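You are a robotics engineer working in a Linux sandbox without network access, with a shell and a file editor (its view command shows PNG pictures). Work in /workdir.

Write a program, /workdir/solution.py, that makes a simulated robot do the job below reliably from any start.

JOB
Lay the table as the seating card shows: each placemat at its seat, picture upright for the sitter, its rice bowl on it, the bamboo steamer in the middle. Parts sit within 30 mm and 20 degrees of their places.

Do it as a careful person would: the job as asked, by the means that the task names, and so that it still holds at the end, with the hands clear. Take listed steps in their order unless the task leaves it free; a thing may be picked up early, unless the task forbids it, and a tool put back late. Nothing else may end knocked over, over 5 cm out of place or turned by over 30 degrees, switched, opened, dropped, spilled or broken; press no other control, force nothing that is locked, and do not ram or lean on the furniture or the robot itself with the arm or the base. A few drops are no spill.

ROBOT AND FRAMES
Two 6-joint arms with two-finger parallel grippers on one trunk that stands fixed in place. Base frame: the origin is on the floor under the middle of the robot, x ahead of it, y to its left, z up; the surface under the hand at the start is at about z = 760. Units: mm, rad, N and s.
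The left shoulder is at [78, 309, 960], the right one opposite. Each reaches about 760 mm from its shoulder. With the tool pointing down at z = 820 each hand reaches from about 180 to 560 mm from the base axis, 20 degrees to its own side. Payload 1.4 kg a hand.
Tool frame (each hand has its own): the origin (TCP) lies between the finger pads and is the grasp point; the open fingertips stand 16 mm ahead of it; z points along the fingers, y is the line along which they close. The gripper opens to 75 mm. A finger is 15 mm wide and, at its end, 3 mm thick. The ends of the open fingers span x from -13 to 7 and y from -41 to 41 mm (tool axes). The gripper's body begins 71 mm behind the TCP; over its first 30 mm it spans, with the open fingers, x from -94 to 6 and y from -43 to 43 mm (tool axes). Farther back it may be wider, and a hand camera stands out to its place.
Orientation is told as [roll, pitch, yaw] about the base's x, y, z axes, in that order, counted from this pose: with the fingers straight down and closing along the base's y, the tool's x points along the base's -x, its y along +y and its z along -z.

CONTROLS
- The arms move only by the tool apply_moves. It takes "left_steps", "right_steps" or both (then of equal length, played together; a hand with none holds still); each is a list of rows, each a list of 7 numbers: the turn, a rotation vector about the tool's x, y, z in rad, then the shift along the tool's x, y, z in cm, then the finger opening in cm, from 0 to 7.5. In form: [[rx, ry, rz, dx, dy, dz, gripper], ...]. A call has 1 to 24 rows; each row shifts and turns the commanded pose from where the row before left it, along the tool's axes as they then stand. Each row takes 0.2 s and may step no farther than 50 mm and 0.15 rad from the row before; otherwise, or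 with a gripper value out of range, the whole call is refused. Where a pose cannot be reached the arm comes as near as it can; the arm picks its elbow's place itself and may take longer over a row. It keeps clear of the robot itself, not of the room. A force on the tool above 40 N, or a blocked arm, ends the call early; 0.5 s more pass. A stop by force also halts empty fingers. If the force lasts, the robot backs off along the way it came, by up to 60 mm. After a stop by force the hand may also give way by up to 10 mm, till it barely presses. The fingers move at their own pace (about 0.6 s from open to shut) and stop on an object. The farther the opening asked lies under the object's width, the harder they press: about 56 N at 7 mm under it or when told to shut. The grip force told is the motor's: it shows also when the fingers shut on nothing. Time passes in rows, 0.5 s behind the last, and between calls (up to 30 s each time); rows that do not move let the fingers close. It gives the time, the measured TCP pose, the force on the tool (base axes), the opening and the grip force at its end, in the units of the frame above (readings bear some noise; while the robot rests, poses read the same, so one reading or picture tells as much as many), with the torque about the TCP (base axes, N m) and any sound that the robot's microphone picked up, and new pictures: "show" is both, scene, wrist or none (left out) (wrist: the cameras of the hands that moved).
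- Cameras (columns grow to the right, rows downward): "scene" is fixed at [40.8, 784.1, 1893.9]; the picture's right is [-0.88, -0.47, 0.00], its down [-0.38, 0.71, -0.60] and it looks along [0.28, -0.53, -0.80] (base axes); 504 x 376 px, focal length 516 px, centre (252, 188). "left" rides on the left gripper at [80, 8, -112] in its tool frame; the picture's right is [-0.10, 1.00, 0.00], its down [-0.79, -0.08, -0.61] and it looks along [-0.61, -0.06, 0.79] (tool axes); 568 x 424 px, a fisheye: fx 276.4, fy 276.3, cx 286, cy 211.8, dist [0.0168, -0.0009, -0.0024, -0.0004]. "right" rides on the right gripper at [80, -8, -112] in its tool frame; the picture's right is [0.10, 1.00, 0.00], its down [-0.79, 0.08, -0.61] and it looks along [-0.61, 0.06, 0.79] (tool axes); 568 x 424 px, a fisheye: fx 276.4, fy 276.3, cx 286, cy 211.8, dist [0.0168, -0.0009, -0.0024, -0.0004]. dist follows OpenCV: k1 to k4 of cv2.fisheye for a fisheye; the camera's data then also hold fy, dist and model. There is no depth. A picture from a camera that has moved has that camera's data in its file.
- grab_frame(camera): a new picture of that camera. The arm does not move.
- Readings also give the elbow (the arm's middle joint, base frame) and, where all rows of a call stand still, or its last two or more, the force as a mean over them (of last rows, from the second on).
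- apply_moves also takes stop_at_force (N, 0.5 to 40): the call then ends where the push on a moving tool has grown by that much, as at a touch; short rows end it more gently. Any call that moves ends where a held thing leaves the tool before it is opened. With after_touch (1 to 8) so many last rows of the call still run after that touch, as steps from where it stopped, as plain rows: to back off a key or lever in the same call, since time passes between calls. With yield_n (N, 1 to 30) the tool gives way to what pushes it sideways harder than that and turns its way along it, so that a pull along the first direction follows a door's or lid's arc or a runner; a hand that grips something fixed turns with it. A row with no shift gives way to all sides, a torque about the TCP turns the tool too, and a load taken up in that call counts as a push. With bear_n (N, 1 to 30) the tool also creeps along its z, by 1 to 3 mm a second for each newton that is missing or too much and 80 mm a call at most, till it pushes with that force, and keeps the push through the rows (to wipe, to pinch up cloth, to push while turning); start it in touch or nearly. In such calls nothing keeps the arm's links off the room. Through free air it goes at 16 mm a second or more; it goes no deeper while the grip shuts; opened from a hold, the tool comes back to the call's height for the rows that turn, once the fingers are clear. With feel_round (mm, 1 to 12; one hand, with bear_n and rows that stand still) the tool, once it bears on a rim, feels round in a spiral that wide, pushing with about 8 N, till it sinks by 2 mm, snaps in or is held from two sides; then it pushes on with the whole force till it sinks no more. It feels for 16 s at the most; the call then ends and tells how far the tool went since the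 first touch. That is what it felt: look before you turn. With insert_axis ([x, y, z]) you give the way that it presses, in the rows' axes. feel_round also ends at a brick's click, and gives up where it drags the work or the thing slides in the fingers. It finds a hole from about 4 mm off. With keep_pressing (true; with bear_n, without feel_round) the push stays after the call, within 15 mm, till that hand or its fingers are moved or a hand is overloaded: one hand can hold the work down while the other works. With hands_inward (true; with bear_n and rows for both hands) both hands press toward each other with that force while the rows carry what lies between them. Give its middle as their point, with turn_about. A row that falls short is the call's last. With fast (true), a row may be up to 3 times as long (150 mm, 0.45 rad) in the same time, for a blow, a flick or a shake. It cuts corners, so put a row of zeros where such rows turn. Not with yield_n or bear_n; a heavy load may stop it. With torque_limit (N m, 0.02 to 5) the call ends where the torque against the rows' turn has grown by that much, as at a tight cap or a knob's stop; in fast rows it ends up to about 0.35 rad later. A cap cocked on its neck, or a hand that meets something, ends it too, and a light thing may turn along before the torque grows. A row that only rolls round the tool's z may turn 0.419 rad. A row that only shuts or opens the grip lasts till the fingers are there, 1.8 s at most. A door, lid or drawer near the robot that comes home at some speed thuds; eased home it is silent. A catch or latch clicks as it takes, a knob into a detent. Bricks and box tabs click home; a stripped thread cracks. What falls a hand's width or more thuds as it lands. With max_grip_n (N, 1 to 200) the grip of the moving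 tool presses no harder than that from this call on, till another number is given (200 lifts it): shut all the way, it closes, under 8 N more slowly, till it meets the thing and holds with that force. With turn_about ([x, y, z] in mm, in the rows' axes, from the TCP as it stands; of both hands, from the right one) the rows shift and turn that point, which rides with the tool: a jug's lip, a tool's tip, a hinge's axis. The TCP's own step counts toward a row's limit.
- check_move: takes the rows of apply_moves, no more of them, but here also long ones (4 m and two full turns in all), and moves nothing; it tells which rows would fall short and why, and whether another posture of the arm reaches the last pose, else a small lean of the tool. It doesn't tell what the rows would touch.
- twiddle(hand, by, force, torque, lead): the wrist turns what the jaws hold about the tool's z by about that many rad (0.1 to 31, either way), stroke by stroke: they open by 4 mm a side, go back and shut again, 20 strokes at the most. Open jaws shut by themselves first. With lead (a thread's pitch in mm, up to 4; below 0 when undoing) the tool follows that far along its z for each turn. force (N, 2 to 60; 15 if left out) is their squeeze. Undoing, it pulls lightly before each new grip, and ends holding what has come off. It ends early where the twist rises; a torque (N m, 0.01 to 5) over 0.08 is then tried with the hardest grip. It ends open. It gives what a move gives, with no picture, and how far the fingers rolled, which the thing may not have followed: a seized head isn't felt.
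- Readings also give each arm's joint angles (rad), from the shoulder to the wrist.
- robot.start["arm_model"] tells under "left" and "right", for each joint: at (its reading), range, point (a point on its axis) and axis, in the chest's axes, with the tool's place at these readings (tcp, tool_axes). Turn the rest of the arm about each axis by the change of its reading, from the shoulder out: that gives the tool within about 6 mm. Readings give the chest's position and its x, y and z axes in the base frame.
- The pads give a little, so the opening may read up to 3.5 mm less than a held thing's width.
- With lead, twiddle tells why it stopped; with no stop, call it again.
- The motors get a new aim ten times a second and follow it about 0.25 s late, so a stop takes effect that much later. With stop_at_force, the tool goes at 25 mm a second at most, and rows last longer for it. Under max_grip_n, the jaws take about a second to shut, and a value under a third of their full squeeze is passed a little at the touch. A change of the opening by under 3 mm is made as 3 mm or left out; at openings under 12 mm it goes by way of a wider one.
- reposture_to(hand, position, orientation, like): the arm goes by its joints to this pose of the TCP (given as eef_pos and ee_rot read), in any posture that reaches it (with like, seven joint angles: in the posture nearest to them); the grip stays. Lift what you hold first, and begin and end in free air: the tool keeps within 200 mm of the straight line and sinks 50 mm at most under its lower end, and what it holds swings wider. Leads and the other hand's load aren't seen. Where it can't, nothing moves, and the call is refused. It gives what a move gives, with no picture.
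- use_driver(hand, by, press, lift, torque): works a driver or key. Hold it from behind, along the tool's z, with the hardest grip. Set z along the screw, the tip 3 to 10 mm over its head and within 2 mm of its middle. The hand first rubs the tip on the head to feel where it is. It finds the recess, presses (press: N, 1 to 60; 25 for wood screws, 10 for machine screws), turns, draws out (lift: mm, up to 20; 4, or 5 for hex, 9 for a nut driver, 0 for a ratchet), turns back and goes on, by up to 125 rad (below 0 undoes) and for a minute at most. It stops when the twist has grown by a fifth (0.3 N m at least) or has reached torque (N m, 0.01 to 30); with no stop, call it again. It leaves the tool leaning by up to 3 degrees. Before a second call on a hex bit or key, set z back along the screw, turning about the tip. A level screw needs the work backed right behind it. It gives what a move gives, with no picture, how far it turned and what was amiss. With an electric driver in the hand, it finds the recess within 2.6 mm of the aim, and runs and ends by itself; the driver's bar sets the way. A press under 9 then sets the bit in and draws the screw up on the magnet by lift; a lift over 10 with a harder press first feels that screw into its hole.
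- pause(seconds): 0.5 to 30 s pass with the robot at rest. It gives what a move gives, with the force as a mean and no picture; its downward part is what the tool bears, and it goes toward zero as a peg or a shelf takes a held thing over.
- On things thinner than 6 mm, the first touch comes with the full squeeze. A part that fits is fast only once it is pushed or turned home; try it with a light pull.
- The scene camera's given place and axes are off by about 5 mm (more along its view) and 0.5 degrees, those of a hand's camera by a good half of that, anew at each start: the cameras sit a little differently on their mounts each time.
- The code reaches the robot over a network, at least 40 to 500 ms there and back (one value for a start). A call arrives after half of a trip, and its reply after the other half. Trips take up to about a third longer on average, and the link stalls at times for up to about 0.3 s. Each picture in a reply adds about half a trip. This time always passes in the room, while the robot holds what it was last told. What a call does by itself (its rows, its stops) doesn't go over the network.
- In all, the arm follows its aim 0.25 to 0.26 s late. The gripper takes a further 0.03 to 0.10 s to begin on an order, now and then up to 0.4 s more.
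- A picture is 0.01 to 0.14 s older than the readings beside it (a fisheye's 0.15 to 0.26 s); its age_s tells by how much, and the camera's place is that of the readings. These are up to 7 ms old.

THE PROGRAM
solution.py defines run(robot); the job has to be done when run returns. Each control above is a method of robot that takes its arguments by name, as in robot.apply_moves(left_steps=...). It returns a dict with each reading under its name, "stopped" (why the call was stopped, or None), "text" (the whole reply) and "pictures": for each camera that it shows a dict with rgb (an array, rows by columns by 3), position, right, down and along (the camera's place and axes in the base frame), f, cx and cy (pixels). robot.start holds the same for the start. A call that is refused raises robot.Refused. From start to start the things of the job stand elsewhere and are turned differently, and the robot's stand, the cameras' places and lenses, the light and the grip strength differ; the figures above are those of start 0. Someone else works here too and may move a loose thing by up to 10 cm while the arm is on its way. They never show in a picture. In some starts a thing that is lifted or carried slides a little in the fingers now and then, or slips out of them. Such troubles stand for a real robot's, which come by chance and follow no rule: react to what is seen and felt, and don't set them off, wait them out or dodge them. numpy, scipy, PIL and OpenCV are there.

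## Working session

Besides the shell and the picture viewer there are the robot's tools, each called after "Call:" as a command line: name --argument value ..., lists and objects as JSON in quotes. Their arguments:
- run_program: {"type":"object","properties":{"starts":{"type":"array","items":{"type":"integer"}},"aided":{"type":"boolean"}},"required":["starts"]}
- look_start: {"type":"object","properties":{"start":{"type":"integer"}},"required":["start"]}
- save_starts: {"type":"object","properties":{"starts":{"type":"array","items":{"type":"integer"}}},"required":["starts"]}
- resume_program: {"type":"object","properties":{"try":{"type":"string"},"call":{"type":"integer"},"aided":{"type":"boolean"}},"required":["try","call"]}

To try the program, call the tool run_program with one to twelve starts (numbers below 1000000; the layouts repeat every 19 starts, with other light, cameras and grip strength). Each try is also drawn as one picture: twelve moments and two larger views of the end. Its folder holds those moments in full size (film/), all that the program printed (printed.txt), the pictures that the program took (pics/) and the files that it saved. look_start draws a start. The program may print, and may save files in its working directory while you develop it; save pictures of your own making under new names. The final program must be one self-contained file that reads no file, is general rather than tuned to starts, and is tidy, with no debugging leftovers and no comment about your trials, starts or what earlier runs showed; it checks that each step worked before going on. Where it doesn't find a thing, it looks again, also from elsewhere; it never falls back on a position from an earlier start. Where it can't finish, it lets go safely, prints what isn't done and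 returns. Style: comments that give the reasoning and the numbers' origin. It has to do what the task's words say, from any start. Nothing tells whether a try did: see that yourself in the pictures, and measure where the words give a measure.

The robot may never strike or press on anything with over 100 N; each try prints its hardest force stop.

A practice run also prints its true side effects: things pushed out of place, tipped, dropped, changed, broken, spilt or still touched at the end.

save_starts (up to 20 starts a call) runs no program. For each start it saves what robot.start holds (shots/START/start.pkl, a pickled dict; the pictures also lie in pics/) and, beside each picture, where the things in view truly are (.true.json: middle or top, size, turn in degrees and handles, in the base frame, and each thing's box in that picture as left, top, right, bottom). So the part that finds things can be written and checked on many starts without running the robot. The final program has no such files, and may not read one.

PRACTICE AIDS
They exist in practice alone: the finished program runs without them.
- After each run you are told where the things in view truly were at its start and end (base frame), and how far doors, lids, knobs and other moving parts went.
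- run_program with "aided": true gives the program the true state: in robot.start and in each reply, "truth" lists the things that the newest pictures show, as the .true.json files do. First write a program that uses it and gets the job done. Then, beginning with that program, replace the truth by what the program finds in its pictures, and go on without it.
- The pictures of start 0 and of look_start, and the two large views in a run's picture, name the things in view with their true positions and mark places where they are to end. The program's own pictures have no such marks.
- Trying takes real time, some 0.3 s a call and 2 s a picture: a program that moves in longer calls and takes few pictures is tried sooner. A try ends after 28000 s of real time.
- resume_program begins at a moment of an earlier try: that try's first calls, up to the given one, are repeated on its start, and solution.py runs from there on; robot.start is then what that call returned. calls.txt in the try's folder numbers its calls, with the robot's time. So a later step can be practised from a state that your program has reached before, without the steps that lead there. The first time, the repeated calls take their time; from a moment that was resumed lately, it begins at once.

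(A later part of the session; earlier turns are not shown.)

```bash
cd /workdir; cat dev/src/p8*.py
```

```text
# ---------------------------------------------------------------- choosing the next step

# The task allows 30 mm and 20 degrees; the map is good to some 10 mm and 3 degrees.
NEAR, STILL_NEAR = 12.0, 19.0
STRAIGHT, STILL_STRAIGHT = np.radians(11.5), np.radians(14.5)


def allowed(thing):
    """How far off and how askew a thing may be: a bit more after each try, and most once it has passed."""
    ease = 1 if thing.done else np.clip((thing.arrivals - 1) / 5, 0, 1)
    return NEAR + ease * (STILL_NEAR - NEAR), STRAIGHT + ease * (STILL_STRAIGHT - STRAIGHT)


class Step:
    """One action: the hand goes above the thing, act(arm, offset) does the work, and the thing should be at end."""

    def __init__(self, label, thing, hand, above, act, end):
        self.label, self.thing, self.hand, self.above, self.act, self.end = label, thing, hand, above, act, end
        self.turned = 0.0        # how far a mat should turn
        self.way = [end]         # of its middle
        self.makes_way_for = None
        self.arrives = False     # whether the end is the thing's own place


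def making_way(step, mat):
    if step:
        step.makes_way_for = mat
    return step


class Planner:
    def __init__(self, scene):
        self.scene = scene
        self.card_pushes = 5     # that may still be made
        self.card_slack = 0.0
        self.mats_first = True   # till nothing more can be done for them
        self.made_way = set()    # pairs of a thing and a mat that it has been moved for

    def laid(self, mat):
        if mat.askew is None or mat.below or self.scene.above(mat):
            return False
        near, straight = allowed(mat)
        place = self.scene.place_of(mat.seat)
        passed = (norm(mat.xy - place) < near and abs(mat.askew) < straight
                  and norm(mat.xy - mat.seat.xy) < min(near + 0.45 * norm(place - mat.seat.xy), 26))
        mat.done |= passed
        return passed

    def stands_at(self, thing, xy):
        passed = norm(thing.xy - xy) < allowed(thing)[0]
        thing.done |= passed and thing.doubt < GOOD
        return passed

    def open_seats(self):
        laid = [mat.seat for mat in self.scene.all("mat") if self.laid(mat)]
        return [seat for seat in self.scene.seats if seat not in laid]

    def open_places(self):
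        """The tall things that aren't in their places yet, and these places.

        A seat gets a bowl of its colour; among like bowls, the one that was found nearest. Far places come first,
        so that nothing is carried past what already stands, and the steamer comes last.
        """
        scene = self.scene
        bowls, mats = scene.all("bowl"), [mat for mat in scene.all("mat") if mat.done]
        spots = [np.mean([seat.xy] + [mat.xy for mat in mats if mat.seat is seat], 0) for seat in scene.seats]
        cost = [[np.sqrt(norm(bowl.found_at - seat.xy))
                 + (1e5 * (np.median(bowl.tints) - seat.tint) ** 2 if bowl.tints else 0)
                 for bowl in bowls] for seat in scene.seats]
        places = sorted(((bowls[j], spots[i]) for i, j in zip(*linear_sum_assignment(cost))), key=lambda p: -p[1][0])
        # The plan draws the steamer a little off the table's own middle: keep near to both.
        places += [(steamer, 0.7 * scene.middle + 0.3 * scene.table.middle) for steamer in scene.all("steamer")]
        return [(thing, xy) for thing, xy in places if not self.stands_at(thing, xy)]

    def not_done(self):
        scene = self.scene
        left = [f"{scene.missing(kind)} {kind} not found" for kind in SIZES if scene.missing(kind)]
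        left += [f"no mat lies rightly at the seat at {seat.xy.round()}" for seat in self.open_seats()]
        return left + [f"no {thing.kind} stands at {xy.round()}" for thing, xy in self.open_places()]

    def choose(self):
        """The most urgent step. What has failed three times in a row waits, if anything else can be done."""
        first = None
        for step in filter(None, self.steps()):
            if not step.thing or step.thing.fails < 3:
                return step
            first = first or step
        return first

    def steps(self):
        """Steps that would bring the job forward, the most urgent first; None where one can't be planned."""
        scene = self.scene
        if self.open_seats() and self.mats_first:
            yield from self.mat_steps()
            return
        places = self.open_places()
        for thing, xy in places:
            if scene.room(xy, thing.radius, scene.tall([thing])) > -8 and (thing.kind == "bowl" or len(places) == 1):
                yield self.bring(thing, xy)
        for thing, xy in places:
            for other in scene.tall([thing]):
                if scene.room(xy, thing.radius, [other]) < 25 and other in dict(places):
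                    yield self.park(other)
        for thing, xy in places:
            if scene.room(xy, thing.radius, scene.tall([thing])) > -8:
                yield self.bring(thing, xy)

    def mat_steps(self):
        scene = self.scene
        seats, mats = self.open_seats(), [mat for mat in scene.all("mat") if not self.laid(mat)]
        for thing in scene.tall():
            on_mat = any(norm(thing.xy - mat.xy) < MAT_R + thing.radius - 25 for mat in mats)
            if on_mat or not thing.done and scene.lane_gap(thing.xy, thing.radius, seats) < -5:
                yield self.park(thing)
        for seat in seats:
            if scene.card.gap(seat.xy) - MAT_R < -10 and self.card_pushes:
                yield self.ease_card(seat)
        tops = [mat for mat in mats if mat.seat and not scene.above(mat)]
        free = sorted((mat for mat in tops if not mat.below and mat.askew is not None), key=lambda mat: -mat.seat.xy[0])
        routes = [(mat, *scene.route(mat, scene.place_of(mat.seat))) for mat in free]
        suspects = [mat for mat in scene.all("mat") if scene.may_hide(mat)]
        # A mat that has made way for another stays put till that has passed, and one that may hide another
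        # till it has been felt, unless nothing else can be done.
        for waiting in (False, True):
            ready = [route for route in routes if (route[0].waits_for in mats or route[0] in suspects) == waiting]
            for mat, path, blockers in ready:
                if not blockers:
                    yield self.deliver(mat, path)
            if not waiting:
                yield from (self.skim(mat) for mat in suspects)
                for mat in [mat for mat in tops if mat.below]:
                    yield from (way(mat) for way in (self.peel, self.skim)[::-1 if mat.fails == 2 else 1])
            blocks = [(other, path, mat) for mat, path, blockers in ready for other in blockers]
            shoves = [(*self.clear_spot(other, path), other, mat) for other, path, mat in blocks if other.kind == "mat"]
            for _, spot, other, mat in sorted(shoves, key=lambda shove: shove[0]):
                yield making_way(self.shove(other, spot), mat)
            for other, path, _ in blocks:
                if other.kind != "mat":
                    yield self.park(other, path)
        # Nothing could be planned: make room beside the mats, move a stack into the open, or try a poorer stroke.
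        for mat in tops + suspects:
            for other in sorted(scene.tall(), key=lambda thing: norm(thing.xy - mat.xy))[:2]:
                if norm(other.xy - mat.xy) < MAT_R + other.radius + 90 and (other, mat) not in self.made_way:
                    yield making_way(self.park(other, mat.xy[None], 100), mat)
            if len(mat.below) == 1 or mat in suspects:
                others = np.array([other.xy for other in scene.in_the_way(mat)])
                yield self.shove(mat, self.clear_spot(mat, others, 60)[1])
        yield from (self.peel(mat, choosy=0.0) for mat in tops if mat.below)

    # ------------------------------------------------------------ steps with mats

    def stacked(self, mat):
        return bool(mat.below or self.scene.may_hide(mat))

    def slide_step(self, label, mat, force, fingers, hand, tilt, rolls, way):
        level = 1.5 if self.stacked(mat) else 1
        above = raised(hand, tip_pose(hand, fingers[0], TOP + MAT_H, tilt, rolls[0]), 85)
        step = Step(label, mat, hand, above, lambda arm, _: drag(arm, fingers, tilt, rolls, level, force), way[-1])
        step.way = way
        step.info = f"press {fingers[0] - mat.xy} rho {norm(fingers[0] - mat.xy):.0f} move {fingers[-1] - fingers[0]} tilt {tilt:.2f} rolls {rolls[[0, -1]]}"
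        return step

    def drag_step(self, label, mat, path, askew=0.0):
        how = plan_drag(self.scene, mat, path, askew)
        if how is None:
            return None
        count, turned, *slide = how
        # A mat follows the fingers from about 2 N on, two of them from 4 N.
        step = self.slide_step(label, mat, 3.5 + self.stacked(mat) + min(mat.fails, 2), *slide, path[:count])
        step.turned = turned
        return step

    def deliver(self, mat, path):
        """Drag a free mat to its seat, turning it on the way; by a detour if the way is too short for that."""
        scene, cells, askew = self.scene, self.scene.cells, mat.askew
        step = self.drag_step("drag a mat to its seat", mat, path, askew)
        if step:
            step.arrives = len(step.way) == len(path)
            if abs(askew - step.turned) < 0.8 * STRAIGHT + norm(step.end - path[-1]) / 200:
                return step
        cost = (np.abs(norm(cells - mat.xy) - min(20 + 150 * abs(askew), 150))
                + 0.3 * (scene.ways_from(mat)[0] + norm(cells - path[-1]))
                + 4 * np.maximum(25 - scene.room(cells, MAT_R, scene.in_the_way(mat)), 0)
                + 0.3 * np.maximum(shoulder_distances(cells).min(0) - 480, 0))
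        for _ in range(4):
            way, blockers = scene.route(mat, cells[cost.argmin()])
            detour = None if blockers else self.drag_step("turn a mat", mat, way, askew)
            if detour and detour.turned * np.sign(askew) > min(0.45 * abs(askew), 0.35):
                return detour
            cost[norm(cells - way[-1]) < 45] = np.inf
        return step if len(path) > 3 else None

    def peel(self, mat, choosy=0.75):
        """Pull the top mat off the ones below. It may brush other mats on the way, but nothing else."""
        scene = self.scene
        options = []
        for (cost, fingers, path, turned), share in product(peeling_strokes(mat, choosy), (1, 0.8, 0.6)):
            count = max(int(share * len(path)), min(len(path), 7))
            fingers, path, turned = fingers[:count], path[:count], share * turned
            hard = scene.room(path, MAT_R, scene.tall())
            room = scene.room(path[1:], MAT_R, scene.in_the_way(mat)).min()
            short = max(2 * MAT_R + 18 - min(norm(path[-1] - lower.xy) for lower in mat.below), 0)
            if hard.min() > min(hard[0] - 2, 5) and room > -30:
                to_go = 0.3 * norm(path[-1] - mat.seat.xy) + 35 * abs((mat.askew or 0.0) - turned)
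                far = (0.4 * max(shoulder_distances(fingers).max(1).min() - 540, 0)
                       + 2 * max(shoulder_distances(path[-1]).min() - 550, 0))
                options.append((cost + 2 * short + 3 * len(path) + to_go + far + mat.luck()
                                - 2 * min(room, 25) - 4 * min(room, 0), fingers, path))
        force = 3.0 if mat.bite > 0 else 4.5 + min(mat.fails, 2)      # lightly, once a lower mat has come along
        for _, fingers, path in sorted(options, key=lambda option: option[0]):
            how = plan_slide(scene, fingers)
            if how:
                return self.slide_step("peel a mat off", mat, force, fingers, *how[1:], path)
        return None

    def skim(self, mat):
        how = plan_skim(self.scene, mat)
        if how is None:
            return None
        hand, path, tilt, roll = how
        above = raised(hand, tip_pose(hand, path[7], TOP + MAT_H, tilt, roll), 85)
        return Step("skim a mat off", mat, hand, above, lambda arm, _: skim(arm, mat, path, tilt, roll),
                    mat.xy + 0.4 * (path[-1] - path[4]))

    def clear_spot(self, mat, avoid, gap=15):
        """The cost of moving a mat clear of some points, and where to: not far, and not away from its own seat."""
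        scene, cells = self.scene, self.scene.cells
        room = np.minimum(scene.room(cells, MAT_R, scene.in_the_way(mat)),
                          norm(cells[:, None] - avoid).min(1) - 2 * MAT_R - gap + 10)
        home = mat.seat.xy if mat.seat else scene.middle
        cost = (scene.ways_from(mat)[0] + 0.7 * (norm(cells - home) - norm(mat.xy - home)) + 100 * mat.done
                + 20 * np.maximum(15 - room, 0) + 3 * np.maximum(shoulder_distances(cells).min(0) - 520, 0))
        return cost.min(), cells[cost.argmin()]

    def shove(self, mat, spot):
        """Drag a mat aside, with what lies under it."""
        way, blockers = self.scene.route(mat, spot)
        if blockers or len(way) < 4 or self.scene.above(mat):
            return None
        return self.drag_step("drag a mat aside", mat, way, 0.0 if mat.below else mat.askew or 0.0)

    def ease_card(self, seat):
        how = plan_card_push(self.scene, seat, self.card_slack)
        if how is None:
            return None
        hand, poses, after = how
        return Step("ease the card off a seat", None, hand, raised(hand, poses[0], 70),
                    lambda arm, _: push_card(arm, *poses), after)

    # ------------------------------------------------------------ steps with bowls and the steamer

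    def carry_step(self, label, thing, goal):
        """Carry low round the other things if there is a way, else over them."""
        scene = self.scene
        path, blockers = scene.route(thing, goal)
        floors = [scene.floor_at(xy) for xy in (thing.xy, goal)]
        low = [] if blockers else [(resample(path, 25), 22)]
        for way, rise in low + [(resample(np.array([thing.xy, goal]), 25), 90)]:
            how = plan_carry(scene, thing, way, rise)
            if how:
                hand, side, swings, leans = how
                above = clear_of_rim(hand, rim_pose(hand, thing.kind, way[0], floors[0], side, swings[0], leans[0]))
                # What the hand finds amiss at the start holds only for postures near to that one.
                fading = np.exp(-(norm(way - way[0])[:, None] / 250) ** 2)
                return Step(label, thing, hand, above, lambda arm, offset: carry(
                    arm, thing, way + fading * offset, rise, floors, side, swings, leans), goal)
        return None

    def bring(self, thing, goal):
        scene, cells = self.scene, self.scene.cells
        aim = goal - thing.miss * (norm(goal - thing.xy) < 45)
        step = self.carry_step(f"set a {thing.kind} in its place", thing, aim)
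        if step:
            step.arrives = True
            return step
        # Out of one arm's reach: hand it over by way of a spot that both arms reach.
        room = scene.room(cells, thing.radius, scene.tall([thing]))
        spot = cells[(shoulder_distances(cells).max(0) + 20 * np.maximum(35 - room, 0)).argmin()]
        return self.carry_step(f"hand a {thing.kind} over", thing, spot) if norm(spot - thing.xy) > 60 else None

    def park(self, thing, avoid=None, gap=15):
        """Set a tall thing down off the lanes of the mats; shift its new neighbours first if need be."""
        scene, cells = self.scene, self.scene.cells
        room = np.minimum(scene.room(cells, 0, scene.all("mat")), scene.lane_gap(cells, 0))
        if avoid is not None:
            room = np.minimum(room, norm(cells[:, None] - avoid).min(1) - MAT_R - gap + 10)
        far = shoulder_distances(cells).min(0)
        good = (room > BOWL_R + 8) & (far > 200) & (far < 560)
        toll = np.maximum(far[good] - 430, 0)
        layouts = parking_layouts(thing, cells[good], room[good], toll, [], scene.tall([thing]), 2)
        for _, moves in layouts[:4]:
            for other, spot in moves:
                if scene.room(spot, other.radius, scene.tall([other])) > 6:
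                    step = self.carry_step(f"park a {other.kind}", other, spot)
                    if step:
                        return step
        return None


# ---------------------------------------------------------------- the job

MOST_STEPS = 80                  # a table takes about 35, a third of them for the bowls and the steamer


class Job:
    """Look, take the most urgent step, look at what it did, and so on till a look at everything finds nothing amiss."""

    def __init__(self, robot):
        self.eyes = Observer(robot)
        self.scene = self.planner = None
        self.searches = 6            # that may still be made in vain
        self.wary = True             # after a step was called off, the next goes by the fresh look

    def unsure(self):
        """Whether a tall thing is unaccounted for, or a bowl's colour once that matters."""
        untinted = any(not bowl.tints for bowl in self.scene.all("bowl")) and not self.planner.open_seats()
        return self.scene.missing("bowl") or self.scene.missing("steamer") or untinted

    def search(self, enough):
        if self.searches and not enough():
            DBG("SEARCH", self.planner.not_done())
            self.eyes.search(enough)
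            self.searches -= not enough()

    def planned(self):
        """The most urgent step, planned on a fresh sight of its thing; None only after a fresh sight of all."""
        for _ in range(30):
            self.search(lambda: not self.unsure())
            step = self.planner.choose()
            stale = [thing for thing in ([step.thing] if step else self.scene.things) if thing and not thing.fresh]
            if not stale:
                break
            hand = min(self.eyes.busy, default="left")
            self.eyes.inspect(min(stale, key=lambda t: norm(t.xy - self.eyes.arms[hand].pos[:2])), step and step.hand)
        return step

    def next_step(self):
        """The next step. If there is none though the table isn't laid, doubt the map and look again."""
        scene, planner = self.scene, self.planner
        step = self.planned()
        if step is None and planner.not_done():
            scene.forget([mat for mat in scene.all("mat") if not mat.seat])
            self.search(lambda: not planner.not_done() or not scene.missing("mat") and planner.choose())
            if scene.missing("mat") and self.searches:
                for mat in scene.all("mat"):
                    mat.single = False       # one of them was felt wrongly
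            step = self.planned()
        if step is None and planner.open_seats() and planner.mats_first:
            planner.mats_first = False
            step = self.planned()
        return step

    def recover(self, arm):
        """After a move that was cut short: set down what is held, and rise."""
        for _ in range(3):
            try:
                if arm.holding and arm.width > 1.2:
                    arm.shift(min(TOP + 46 - arm.pos[2], 0) * UP, 3)
                if arm.holding:
                    let_go(arm, 48)
                arm.move(raised(arm.hand, arm.aim, max(TOP + 110 - arm.pos[2], 10)), 15)
                return
            except Hindered:
                arm.width = 0

    def perform(self, step):
        thing, arm = step.thing, self.eyes.arms[step.hand]
        offset = self.eyes.last_look(step.hand, step.above, thing)
        if offset is None and self.wary:
            print(f"Did not {step.label}: something is not where it was seen")
            self.wary = False
            self.eyes.look(thing.xy if thing else step.above[0][:2], step.hand)
            if thing:
                thing.fresh = False
            return
        self.wary = True
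        end = step.end
        print(f"Next: {step.label}" + (f", {thing.xy.round()} to {end.round()}" if thing else ""))
        try:
            step.act(arm, np.zeros(2) if offset is None else offset)
        except Hindered as reason:
            print(f"Could not {step.label}: {reason}")
            if thing:
                end = thing.xy if norm(arm.pos[:2] - thing.xy) < thing.radius + 45 else arm.pos[:2]
            self.recover(arm)
        for other in self.scene.things:
            other.fresh, other.doubt = False, other.doubt + 2
            other.fails = other.fails if other is thing else min(other.fails, 2)
        if thing:
            self.check(step, end)
        else:
            self.check_card(step.end)

    def check_card(self, expected):
        planner, before = self.planner, self.scene.card
        found = self.eyes.follow_card(expected)
        planner.card_pushes = (planner.card_pushes - 1) * found
        # The card's middle goes less far than the corner that is pushed.
        short = (expected.xy - self.scene.card.xy) @ unit(expected.xy - before.xy)
        planner.card_slack = np.clip(planner.card_slack + 1.2 * short, -10, 20)

    def check(self, step, end):
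        """See where a step has left its thing, and learn from that for the next try."""
        thing = step.thing
        start, below = thing.xy, [(lower, lower.xy) for lower in thing.below]
        thing.xy, thing.doubt, thing.askew, thing.done, thing.waits_for = end, 30.0, None, False, step.makes_way_for
        self.eyes.look(0.8 * end + 0.2 * start if norm(end - start) < 250 else end, step.hand)
        if thing.kind == "mat" and thing.askew is None and thing in self.scene.things and not self.scene.above(thing):
            self.eyes.look_closely(thing, step.hand)     # its picture didn't show well from there
        if thing.kind == "mat" and self.scene.card.gap(np.vstack([step.way, thing.xy])).min() < MAT_R + 10:
            self.eyes.follow_card(self.scene.card)       # a mat can nudge the card
        self.planner.made_way.add((thing, step.makes_way_for))
        thing.arrivals += step.arrives
        if step.arrives and thing.kind != "mat":
            thing.miss = (thing.xy - step.end) * (norm(end - start) < 60 and norm(thing.xy - step.end) < 28)
        failed = norm(thing.xy - start) < 0.6 * norm(step.end - start) - 4
        if step.label.startswith("skim"):
            failed = not thing.single and (failed or not thing.below)
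        if step.label.startswith("peel") and thing.below:
            self.eyes.inspect(thing, step.hand)
            # If the lower mat came along, the press lay too far in; if nothing moved, it missed the rim.
            if any(norm(lower.xy - xy) > 8 + 0.4 * norm(thing.xy - start) for lower, xy in below):
                thing.bite, failed = min(thing.bite + 3.5, 7), True
            else:
                thing.bite = max(thing.bite - 3, -12) if norm(thing.xy - start) < 12 else max(thing.bite, 0)
        elif step.label.startswith("peel"):
            thing.single = all(norm(lower.xy - thing.xy) > MAT_R and lower in self.scene.things for lower, _ in below)
        thing.fails = (thing.fails + 1) * failed

    def work(self):
        self.eyes.survey()
        self.scene = self.eyes.scene
        self.planner = Planner(self.scene)
        for count in range(MOST_STEPS):
            self.planner.mats_first &= count < MOST_STEPS - 20
            try:
                step = self.next_step()
                if step is None:
                    return
                self.perform(step)
            except Hindered as reason:
                print(f"A move through the air was cut short: {reason}")
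                for hand in self.eyes.busy:
                    self.recover(self.eyes.arms[hand])


def run(robot):
    job = Job(robot)
    try:
        job.work()
        job.eyes.rest(job.eyes.busy)
    except (Hindered, robot.Refused) as reason:
        print(f"Stopped early: {reason}")
        for arm in job.eyes.arms.values():
            job.recover(arm)
    left = job.planner.not_done() if job.planner else ["nothing has been laid"]
    print("Not done: " + "; ".join(left) if left else "The table is laid.")
```

```bash
cd /workdir; python3 - <<'E'
import cv2,glob,numpy as np
fs=sorted(glob.glob('runs/043_start105/pics/*_right.png'))[:12]
t=[]
for f in fs:
    im=cv2.imread(f); im=cv2.resize(im,(440,328)); cv2.putText(im,f.split('/')[-1],(4,18),0,.6,(0,255,255),2); t.append(im)
cv2.imwrite('/tmp/v.png',np.vstack([np.hstack(t[i:i+4]) for i in range(0,len(t),4)]))
E
cat runs/043_start105/pics/009_right.json
```

```text
{"position": [354.8, -398.7, 1088.8], "right": [0.1994, 0.9798, -0.016], "down": [0.679, -0.1263, 0.7232], "along": [0.7065, -0.155, -0.6905], "f": 276.4, "cx": 286.0, "cy": 211.8, "fy": 276.3, "dist": [0.0168, -0.0009, -0.0024, -0.0004], "model": "fisheye", "age_s": 0.192}
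```

View /tmp/v.png

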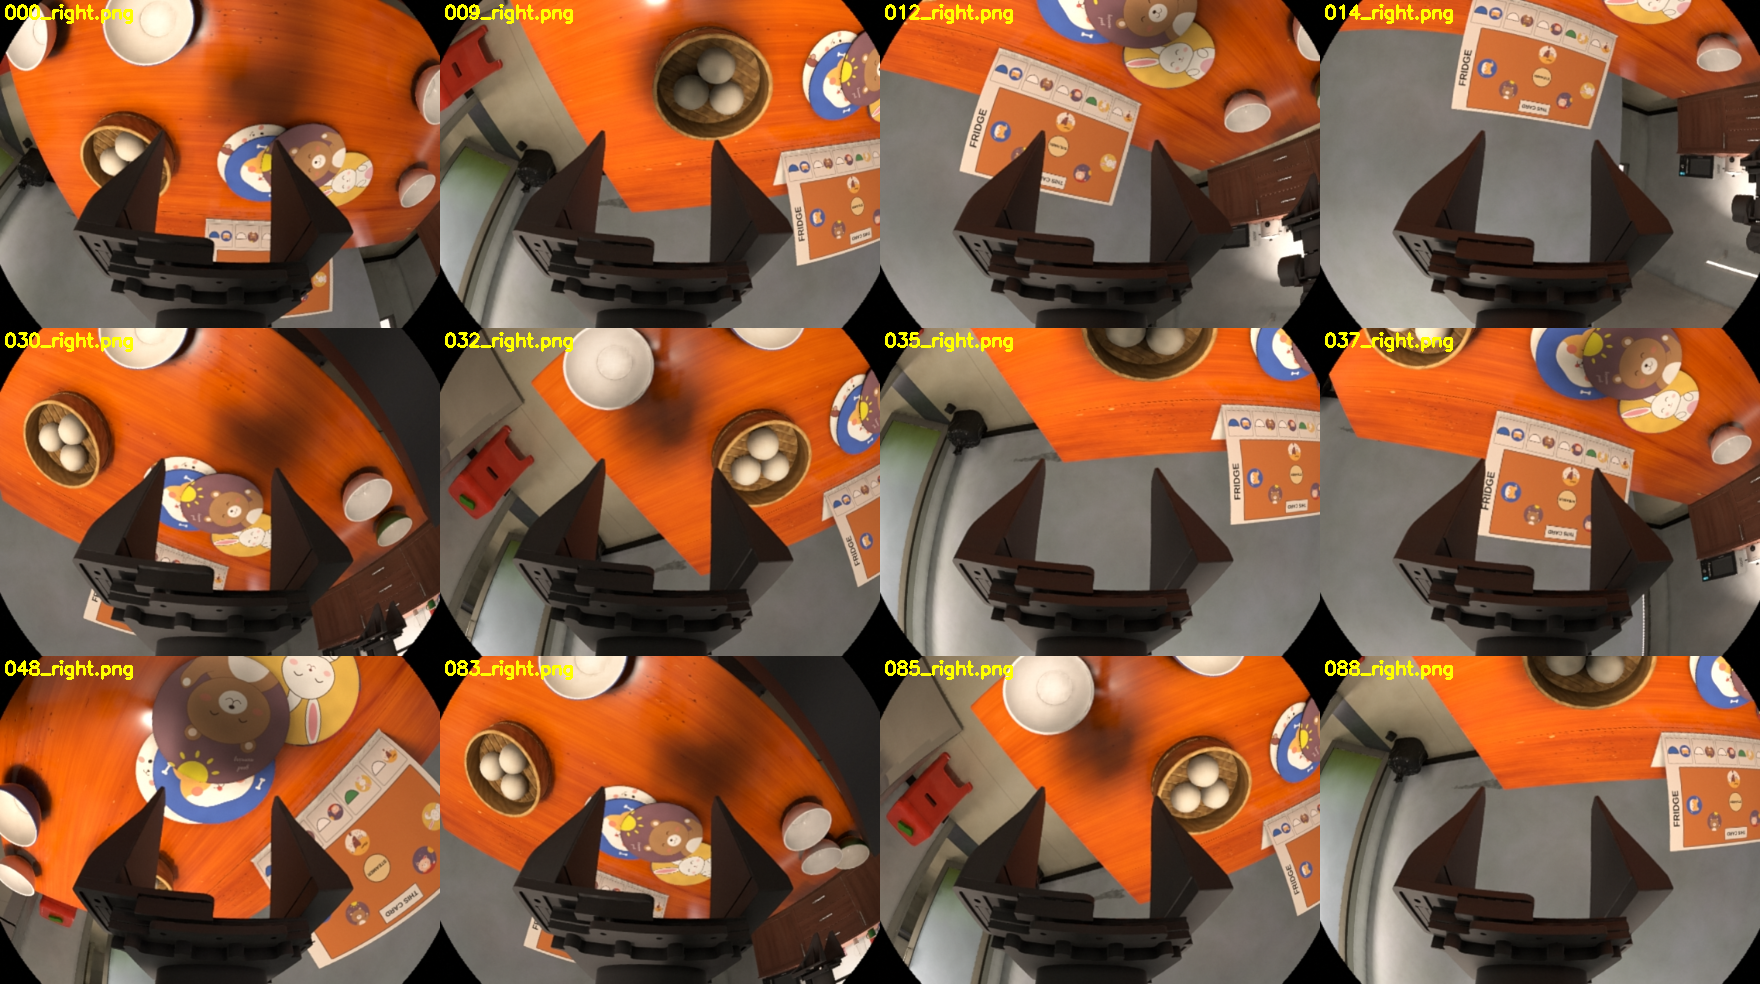

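```bash
cd /workdir; cat dev/src/p1*.py; cat dev/src/p4*.py
```

```text
"""Lay the table as the seating card shows.

The hand cameras find the table's edges, which also tells how far off these cameras are, and read the card's
plan and legend. From then on the program keeps a map and works in single steps, each planned on a fresh look
and checked by another:

1. Bowls and the steamer that stand in the mats' way are parked. If the card overlaps a seat, it is eased off it
   by less than the 50 mm that it may move.
2. The mats are too thin to grasp. They are pulled off the pile and dragged to their seats under the shut
   fingertips, and turn on the way.
3. Each bowl is carried by its rim onto its mat, and the steamer to the middle.

Lengths are in mm, angles in rad and forces in N, in the base frame unless told otherwise.
"""
import re
from itertools import combinations, product

import cv2
import numpy as np
from scipy.optimize import least_squares, linear_sum_assignment
from scipy.sparse import coo_matrix
from scipy.sparse.csgraph import dijkstra
from scipy.spatial.transform import Rotation

TOP = 760.0                      # height of the table top
TABLE_SIZE = (700.0, 1240.0)     # depth and width as measured; its place is fitted in every run
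MAT_R, MAT_H = 85.0, 4.0         # sizes of the things, mm
BOWL_R, BOWL_H = 57.0, 58.0
STEAMER_R, STEAMER_H = 88.0, 52.0
PLATE_X, PLATE_Y, PLATE_Z = 165.0, 410.0, 842.0     # the plate that carries the arms
SIDE = {"left": 1, "right": -1}
UP = np.array([0.0, 0.0, 1.0])
QUARTER = np.pi / 2


def norm(v):
    return np.linalg.norm(v, axis=-1)


def dot(a, b):
    return (a * b).sum(-1)


def unit(v):
    return v / (norm(v)[..., None] + 1e-9)


def towards(angle):
    return np.stack([np.cos(angle), np.sin(angle)], -1)


def bearing(v):
    return np.arctan2(v[..., 1], v[..., 0])


def wrap(angle):
    return (angle + np.pi) % (2 * np.pi) - np.pi


def at_height(xy, z):
    xy = np.asarray(xy, float)
    return np.concatenate([xy, np.broadcast_to(z, xy.shape[:-1])[..., None]], -1)


def turn(rotvec):
    return Rotation.from_rotvec(rotvec).as_matrix()


def spin(xy, angle):
    c, s = np.cos(angle), np.sin(angle)
    return np.asarray(xy) @ np.array([[c, s], [-s, c]])


def segment_distance(xy, a, b):
    share = np.clip(dot(xy - a, b - a) / (dot(b - a, b - a) + 1e-9), 0, 1)
    return norm(xy - a - share[..., None] * (b - a))


# ---------------------------------------------------------------- the arms

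# Measures from the arm model: axis of the first joint, upper arm, forearm, wrist link, and wrist to TCP.
SHOULDER_X, SHOULDER_Y, SHOULDER_Z, SHOULDER_OUT = 60.0, 300.0, 960.0, 20.0
UPPER_ARM, FOREARM, WRIST_LINK, HAND_Z, HAND_X = 264.0, 252.3, 73.9, 166.4, 44.2
LEAST_BEND = 0.64                # nearer to full stretch the arm's force reading runs wild
TIP = 16.0                       # the fingertips stand this far ahead of the TCP
DOWN = np.diag([-1.0, 1.0, -1.0])
STIFFNESS = np.repeat([80e3, 10e3], 3)       # N mm a rad, as measured: shoulder and elbow, and the wrist's joints
JOINTS = np.eye(6) + np.outer([0, 1, 1, 0, 0, 0], np.eye(6)[3])      # what each does to the posture (see posture_of)


def shoulder(hand):
    return np.array([SHOULDER_X, SHOULDER_Y * SIDE[hand]])


def nearer_hand(xy):
    return "left" if xy[1] > 0 else "right"


def shoulder_distances(xy):
    return np.array([norm(xy - shoulder(hand)) for hand in SIDE])


def about(axis, angle):
    angle = np.asarray(angle, float)
    return turn(angle.reshape(-1, 1) * np.eye(3)[axis]).reshape(angle.shape + (3, 3))


def pointing(azimuth, tilt, roll):
    """Tool axes with the fingers swung outward from straight down by tilt, and rolled about themselves."""
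    return about(2, azimuth) @ about(1, -np.asarray(tilt)) @ DOWN @ about(2, roll)


def posture_of(hand, pos, rot):
    """Azimuth, shoulder lift, elbow bend, wrist pitch, sway and roll for poses of the TCP."""
    x, z = rot[..., 0], rot[..., 2]
    wrist = pos - HAND_Z * z - HAND_X * x - at_height(shoulder(hand), SHOULDER_Z)
    azimuth = bearing(wrist)
    out = at_height(towards(azimuth), 0.0)
    across = np.cross(UP, out)
    pitch = np.arctan2(dot(z, out), z[..., 2]) % (2 * np.pi)
    link = np.sin(pitch)[..., None] * out + np.cos(pitch)[..., None] * UP
    unrolled = np.cross(across, link)
    roll = np.arctan2(dot(np.cross(unrolled, x), z), dot(unrolled, x))
    end = wrist - WRIST_LINK * link
    far, high = dot(end, out) - SHOULDER_OUT, end[..., 2]
    bend = np.arccos(np.clip((far ** 2 + high ** 2 - UPPER_ARM ** 2 - FOREARM ** 2) / (2 * UPPER_ARM * FOREARM), -1, 1))
    lift = np.arctan2(far, high) - np.arctan2(FOREARM * np.sin(bend), UPPER_ARM + FOREARM * np.cos(bend))
    return np.stack([azimuth, lift, bend, pitch, np.arcsin(np.clip(dot(z, across), -1, 1)), roll], -1)


def pose_of(hand, posture):
    azimuth, lift, bend, pitch, sway, roll = np.moveaxis(posture, -1, 0)
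    far = SHOULDER_OUT + UPPER_ARM * np.sin(lift) + FOREARM * np.sin(lift + bend) + WRIST_LINK * np.sin(pitch)
    high = SHOULDER_Z + UPPER_ARM * np.cos(lift) + FOREARM * np.cos(lift + bend) + WRIST_LINK * np.cos(pitch)
    rot = about(2, azimuth) @ about(1, pitch) @ about(0, -sway) @ about(2, roll)
    wrist = at_height(shoulder(hand) + far[..., None] * towards(azimuth), high)
    return wrist + HAND_Z * rot[..., 2] + HAND_X * rot[..., 0], rot


def reaches(hand, pos, rot):
    """Whether the joints allow these poses, with 0.07 rad to spare."""
    azimuth, lift, bend, pitch, sway, roll = np.moveaxis(posture_of(hand, pos, rot), -1, 0)
    return ((bend > LEAST_BEND) & (bend < 2.6) & (np.abs(pitch - lift - bend - 0.24) < 1.47)
            & (np.abs(sway) < 1.0) & (np.abs(roll) < 1.82) & (np.abs(azimuth) < 1.45))


def tip_offset(rot):
    """From the TCP to where the shut fingertips bear: the lower corner of their end, which spans x from -13 to 7."""
    return TIP * rot[..., 2] - (3 + 10 * np.tanh(rot[..., 2, :1] / 0.07)) * rot[..., 0]


def tip_pose(hand, xy, z, tilt, roll):
    """The pose that puts the shut fingertips at xy, leaning in the plane of the arm."""
    rot = pointing(bearing(xy - shoulder(hand)), tilt, roll)
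    return at_height(xy, z) - tip_offset(rot), rot


def pressing(hand, xy, z, tilt, roll, push):
    """The command that makes the fingertips push so (N) at that pose: each soft joint is told to go as much
    farther as it will yield. Far out that is over 5 degrees at the wrist."""
    pos, rot = tip_pose(hand, xy, z, tilt, roll)
    posture, corner = posture_of(hand, pos, rot), np.einsum("...i,...ij->...j", tip_offset(rot), rot)
    moved, turned = pose_of(hand, posture[..., None, :] + 1e-3 * JOINTS)
    levers = (moved + dot(turned, corner[..., None, None, :]) - at_height(xy, z)[..., None, :]) / 1e-3
    return pose_of(hand, posture + dot(levers, push[..., None, :]) / STIFFNESS @ JOINTS)


def hand_points(opening):
    """Points on the outside of the hand, in tool axes."""
    points = []
    # Each finger widens from its tip: (height above the tip, front edge, thickness).
    for height, front, thick in ((0, -13, 3), (20, -32, 10), (40, -54, 18), (58, -78, 26), (75, -94, 32)):
        points += [(x, side * (opening / 2 + thick), TIP - height)
                   for x in (front, (front + 7) / 2, 7) for side in (-1, 1)]
    points += [(x, y, z) for x in (-94, -44, 6) for y in (-50, 0, 50) for z in (-68, -101)]      # body
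    points += [(x, y, z) for x in (45, 75, 105) for y in (-22, 22) for z in (-88, -135)]         # camera
    points += [(-44 + x, y, z) for x, y in ((-35, 0), (35, 0), (0, -35), (0, 35)) for z in (-140, -190)]
    return np.array(points, float)


class Hindered(Exception):
    """A move was cut short."""


class Arm:
    """Keeps track of the commanded pose, from which every row counts, and turns paths into rows."""

    def __init__(self, robot, hand):
        self.robot, self.hand = robot, hand
        self.opening = 75.0
        self.holding = False
        self.bias = np.zeros(6)      # of its camera's pose, see View
        self.read(robot.start)
        self.aim = self.pos, self.rot

    def read(self, reply):
        self.pos = np.array(reply[self.hand + "_eef_pos"], float)
        self.rot = Rotation.from_euler("xyz", reply[self.hand + "_ee_rot"]).as_matrix() @ DOWN
        self.width = reply[self.hand + "_width"]

    def tip(self, tilt, roll):
        """Where that corner of the fingertips is which bears at this tilt and roll."""
        rot = pointing(0.0, tilt, roll)
        return self.pos + self.rot @ (tip_offset(rot) @ rot)

    def send(self, rows, **options):
        for first in range(0, len(rows), 24):
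            reply = self.robot.apply_moves(**{self.hand + "_steps": rows[first:first + 24]}, **options)
            self.read(reply)
            short = [float(mm) + 100 * float(rad)
                     for mm, rad in re.findall(r"short by ([\d.]+) mm and ([\d.]+) rad", reply["text"])]
            if reply["stopped"] or "out of reach" in reply["text"]:
                DBG("  HINDERED", [line for line in reply["text"].split("\n") if not line.startswith(("left_", "right_", "chest"))], self.pos, self.aim[0], posture_of(self.hand, *self.aim) * 57.3)
                if reply["stopped"] or max(short, default=np.inf) > 10 or len(rows) > first + 24:
                    self.aim = self.pos, self.rot
                    raise Hindered(f"{self.hand} arm: {reply['stopped'] or 'out of reach'}")

    def follow(self, positions, rotations, pace, rest=0, **options):
        """Go through these poses at no more than pace mm a row, then stand still for some rows."""
        pos, rot = self.aim
        rows = []
        for next_pos, next_rot in zip(positions, rotations):
            swing = Rotation.from_matrix(rot.T @ next_rot).as_rotvec()
            count = int(np.ceil(max(norm(next_pos - pos) / pace, norm(swing) / 0.145, 1e-6)))
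            step = (next_pos - pos) / count
            for _ in range(count):
                rows.append([*(swing / count), *(rot.T @ step / 10), self.opening / 10])
                rot = rot @ turn(swing / count)
            pos = next_pos
        self.aim = pos, rot
        self.send(rows + [[0.0] * 6 + [self.opening / 10]] * rest, **options)

    def move(self, pose, pace):
        self.follow([pose[0]], [pose[1]], pace)

    def shift(self, by, pace, rest=0):
        self.follow([self.aim[0] + by], [self.aim[1]], pace, rest)

    def grip(self, opening, **options):
        self.opening = opening
        self.send([[0.0] * 6 + [opening / 10]], **options)

    def travel(self, goal, opening):
        """Go through free air by the joints: every pose on that way can be reached if both ends can."""
        self.aim, self.opening = (self.pos, self.rot), opening
        first, last = posture_of(self.hand, *self.aim), posture_of(self.hand, *goal)
        pos, rot = pose_of(self.hand, np.linspace(first, last, 200))
        swing = Rotation.from_matrix(rot[:-1].transpose(0, 2, 1) @ rot[1:]).magnitude()
        rows = np.r_[0, np.cumsum(np.maximum(norm(np.diff(pos, axis=0)) / 36, swing / 0.135))]
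        picks = np.searchsorted(rows, np.linspace(0, rows[-1], int(rows[-1]) + 2)[1:] - 1e-9)
        self.follow(pos[picks], rot[picks], 45, rest=1)
```

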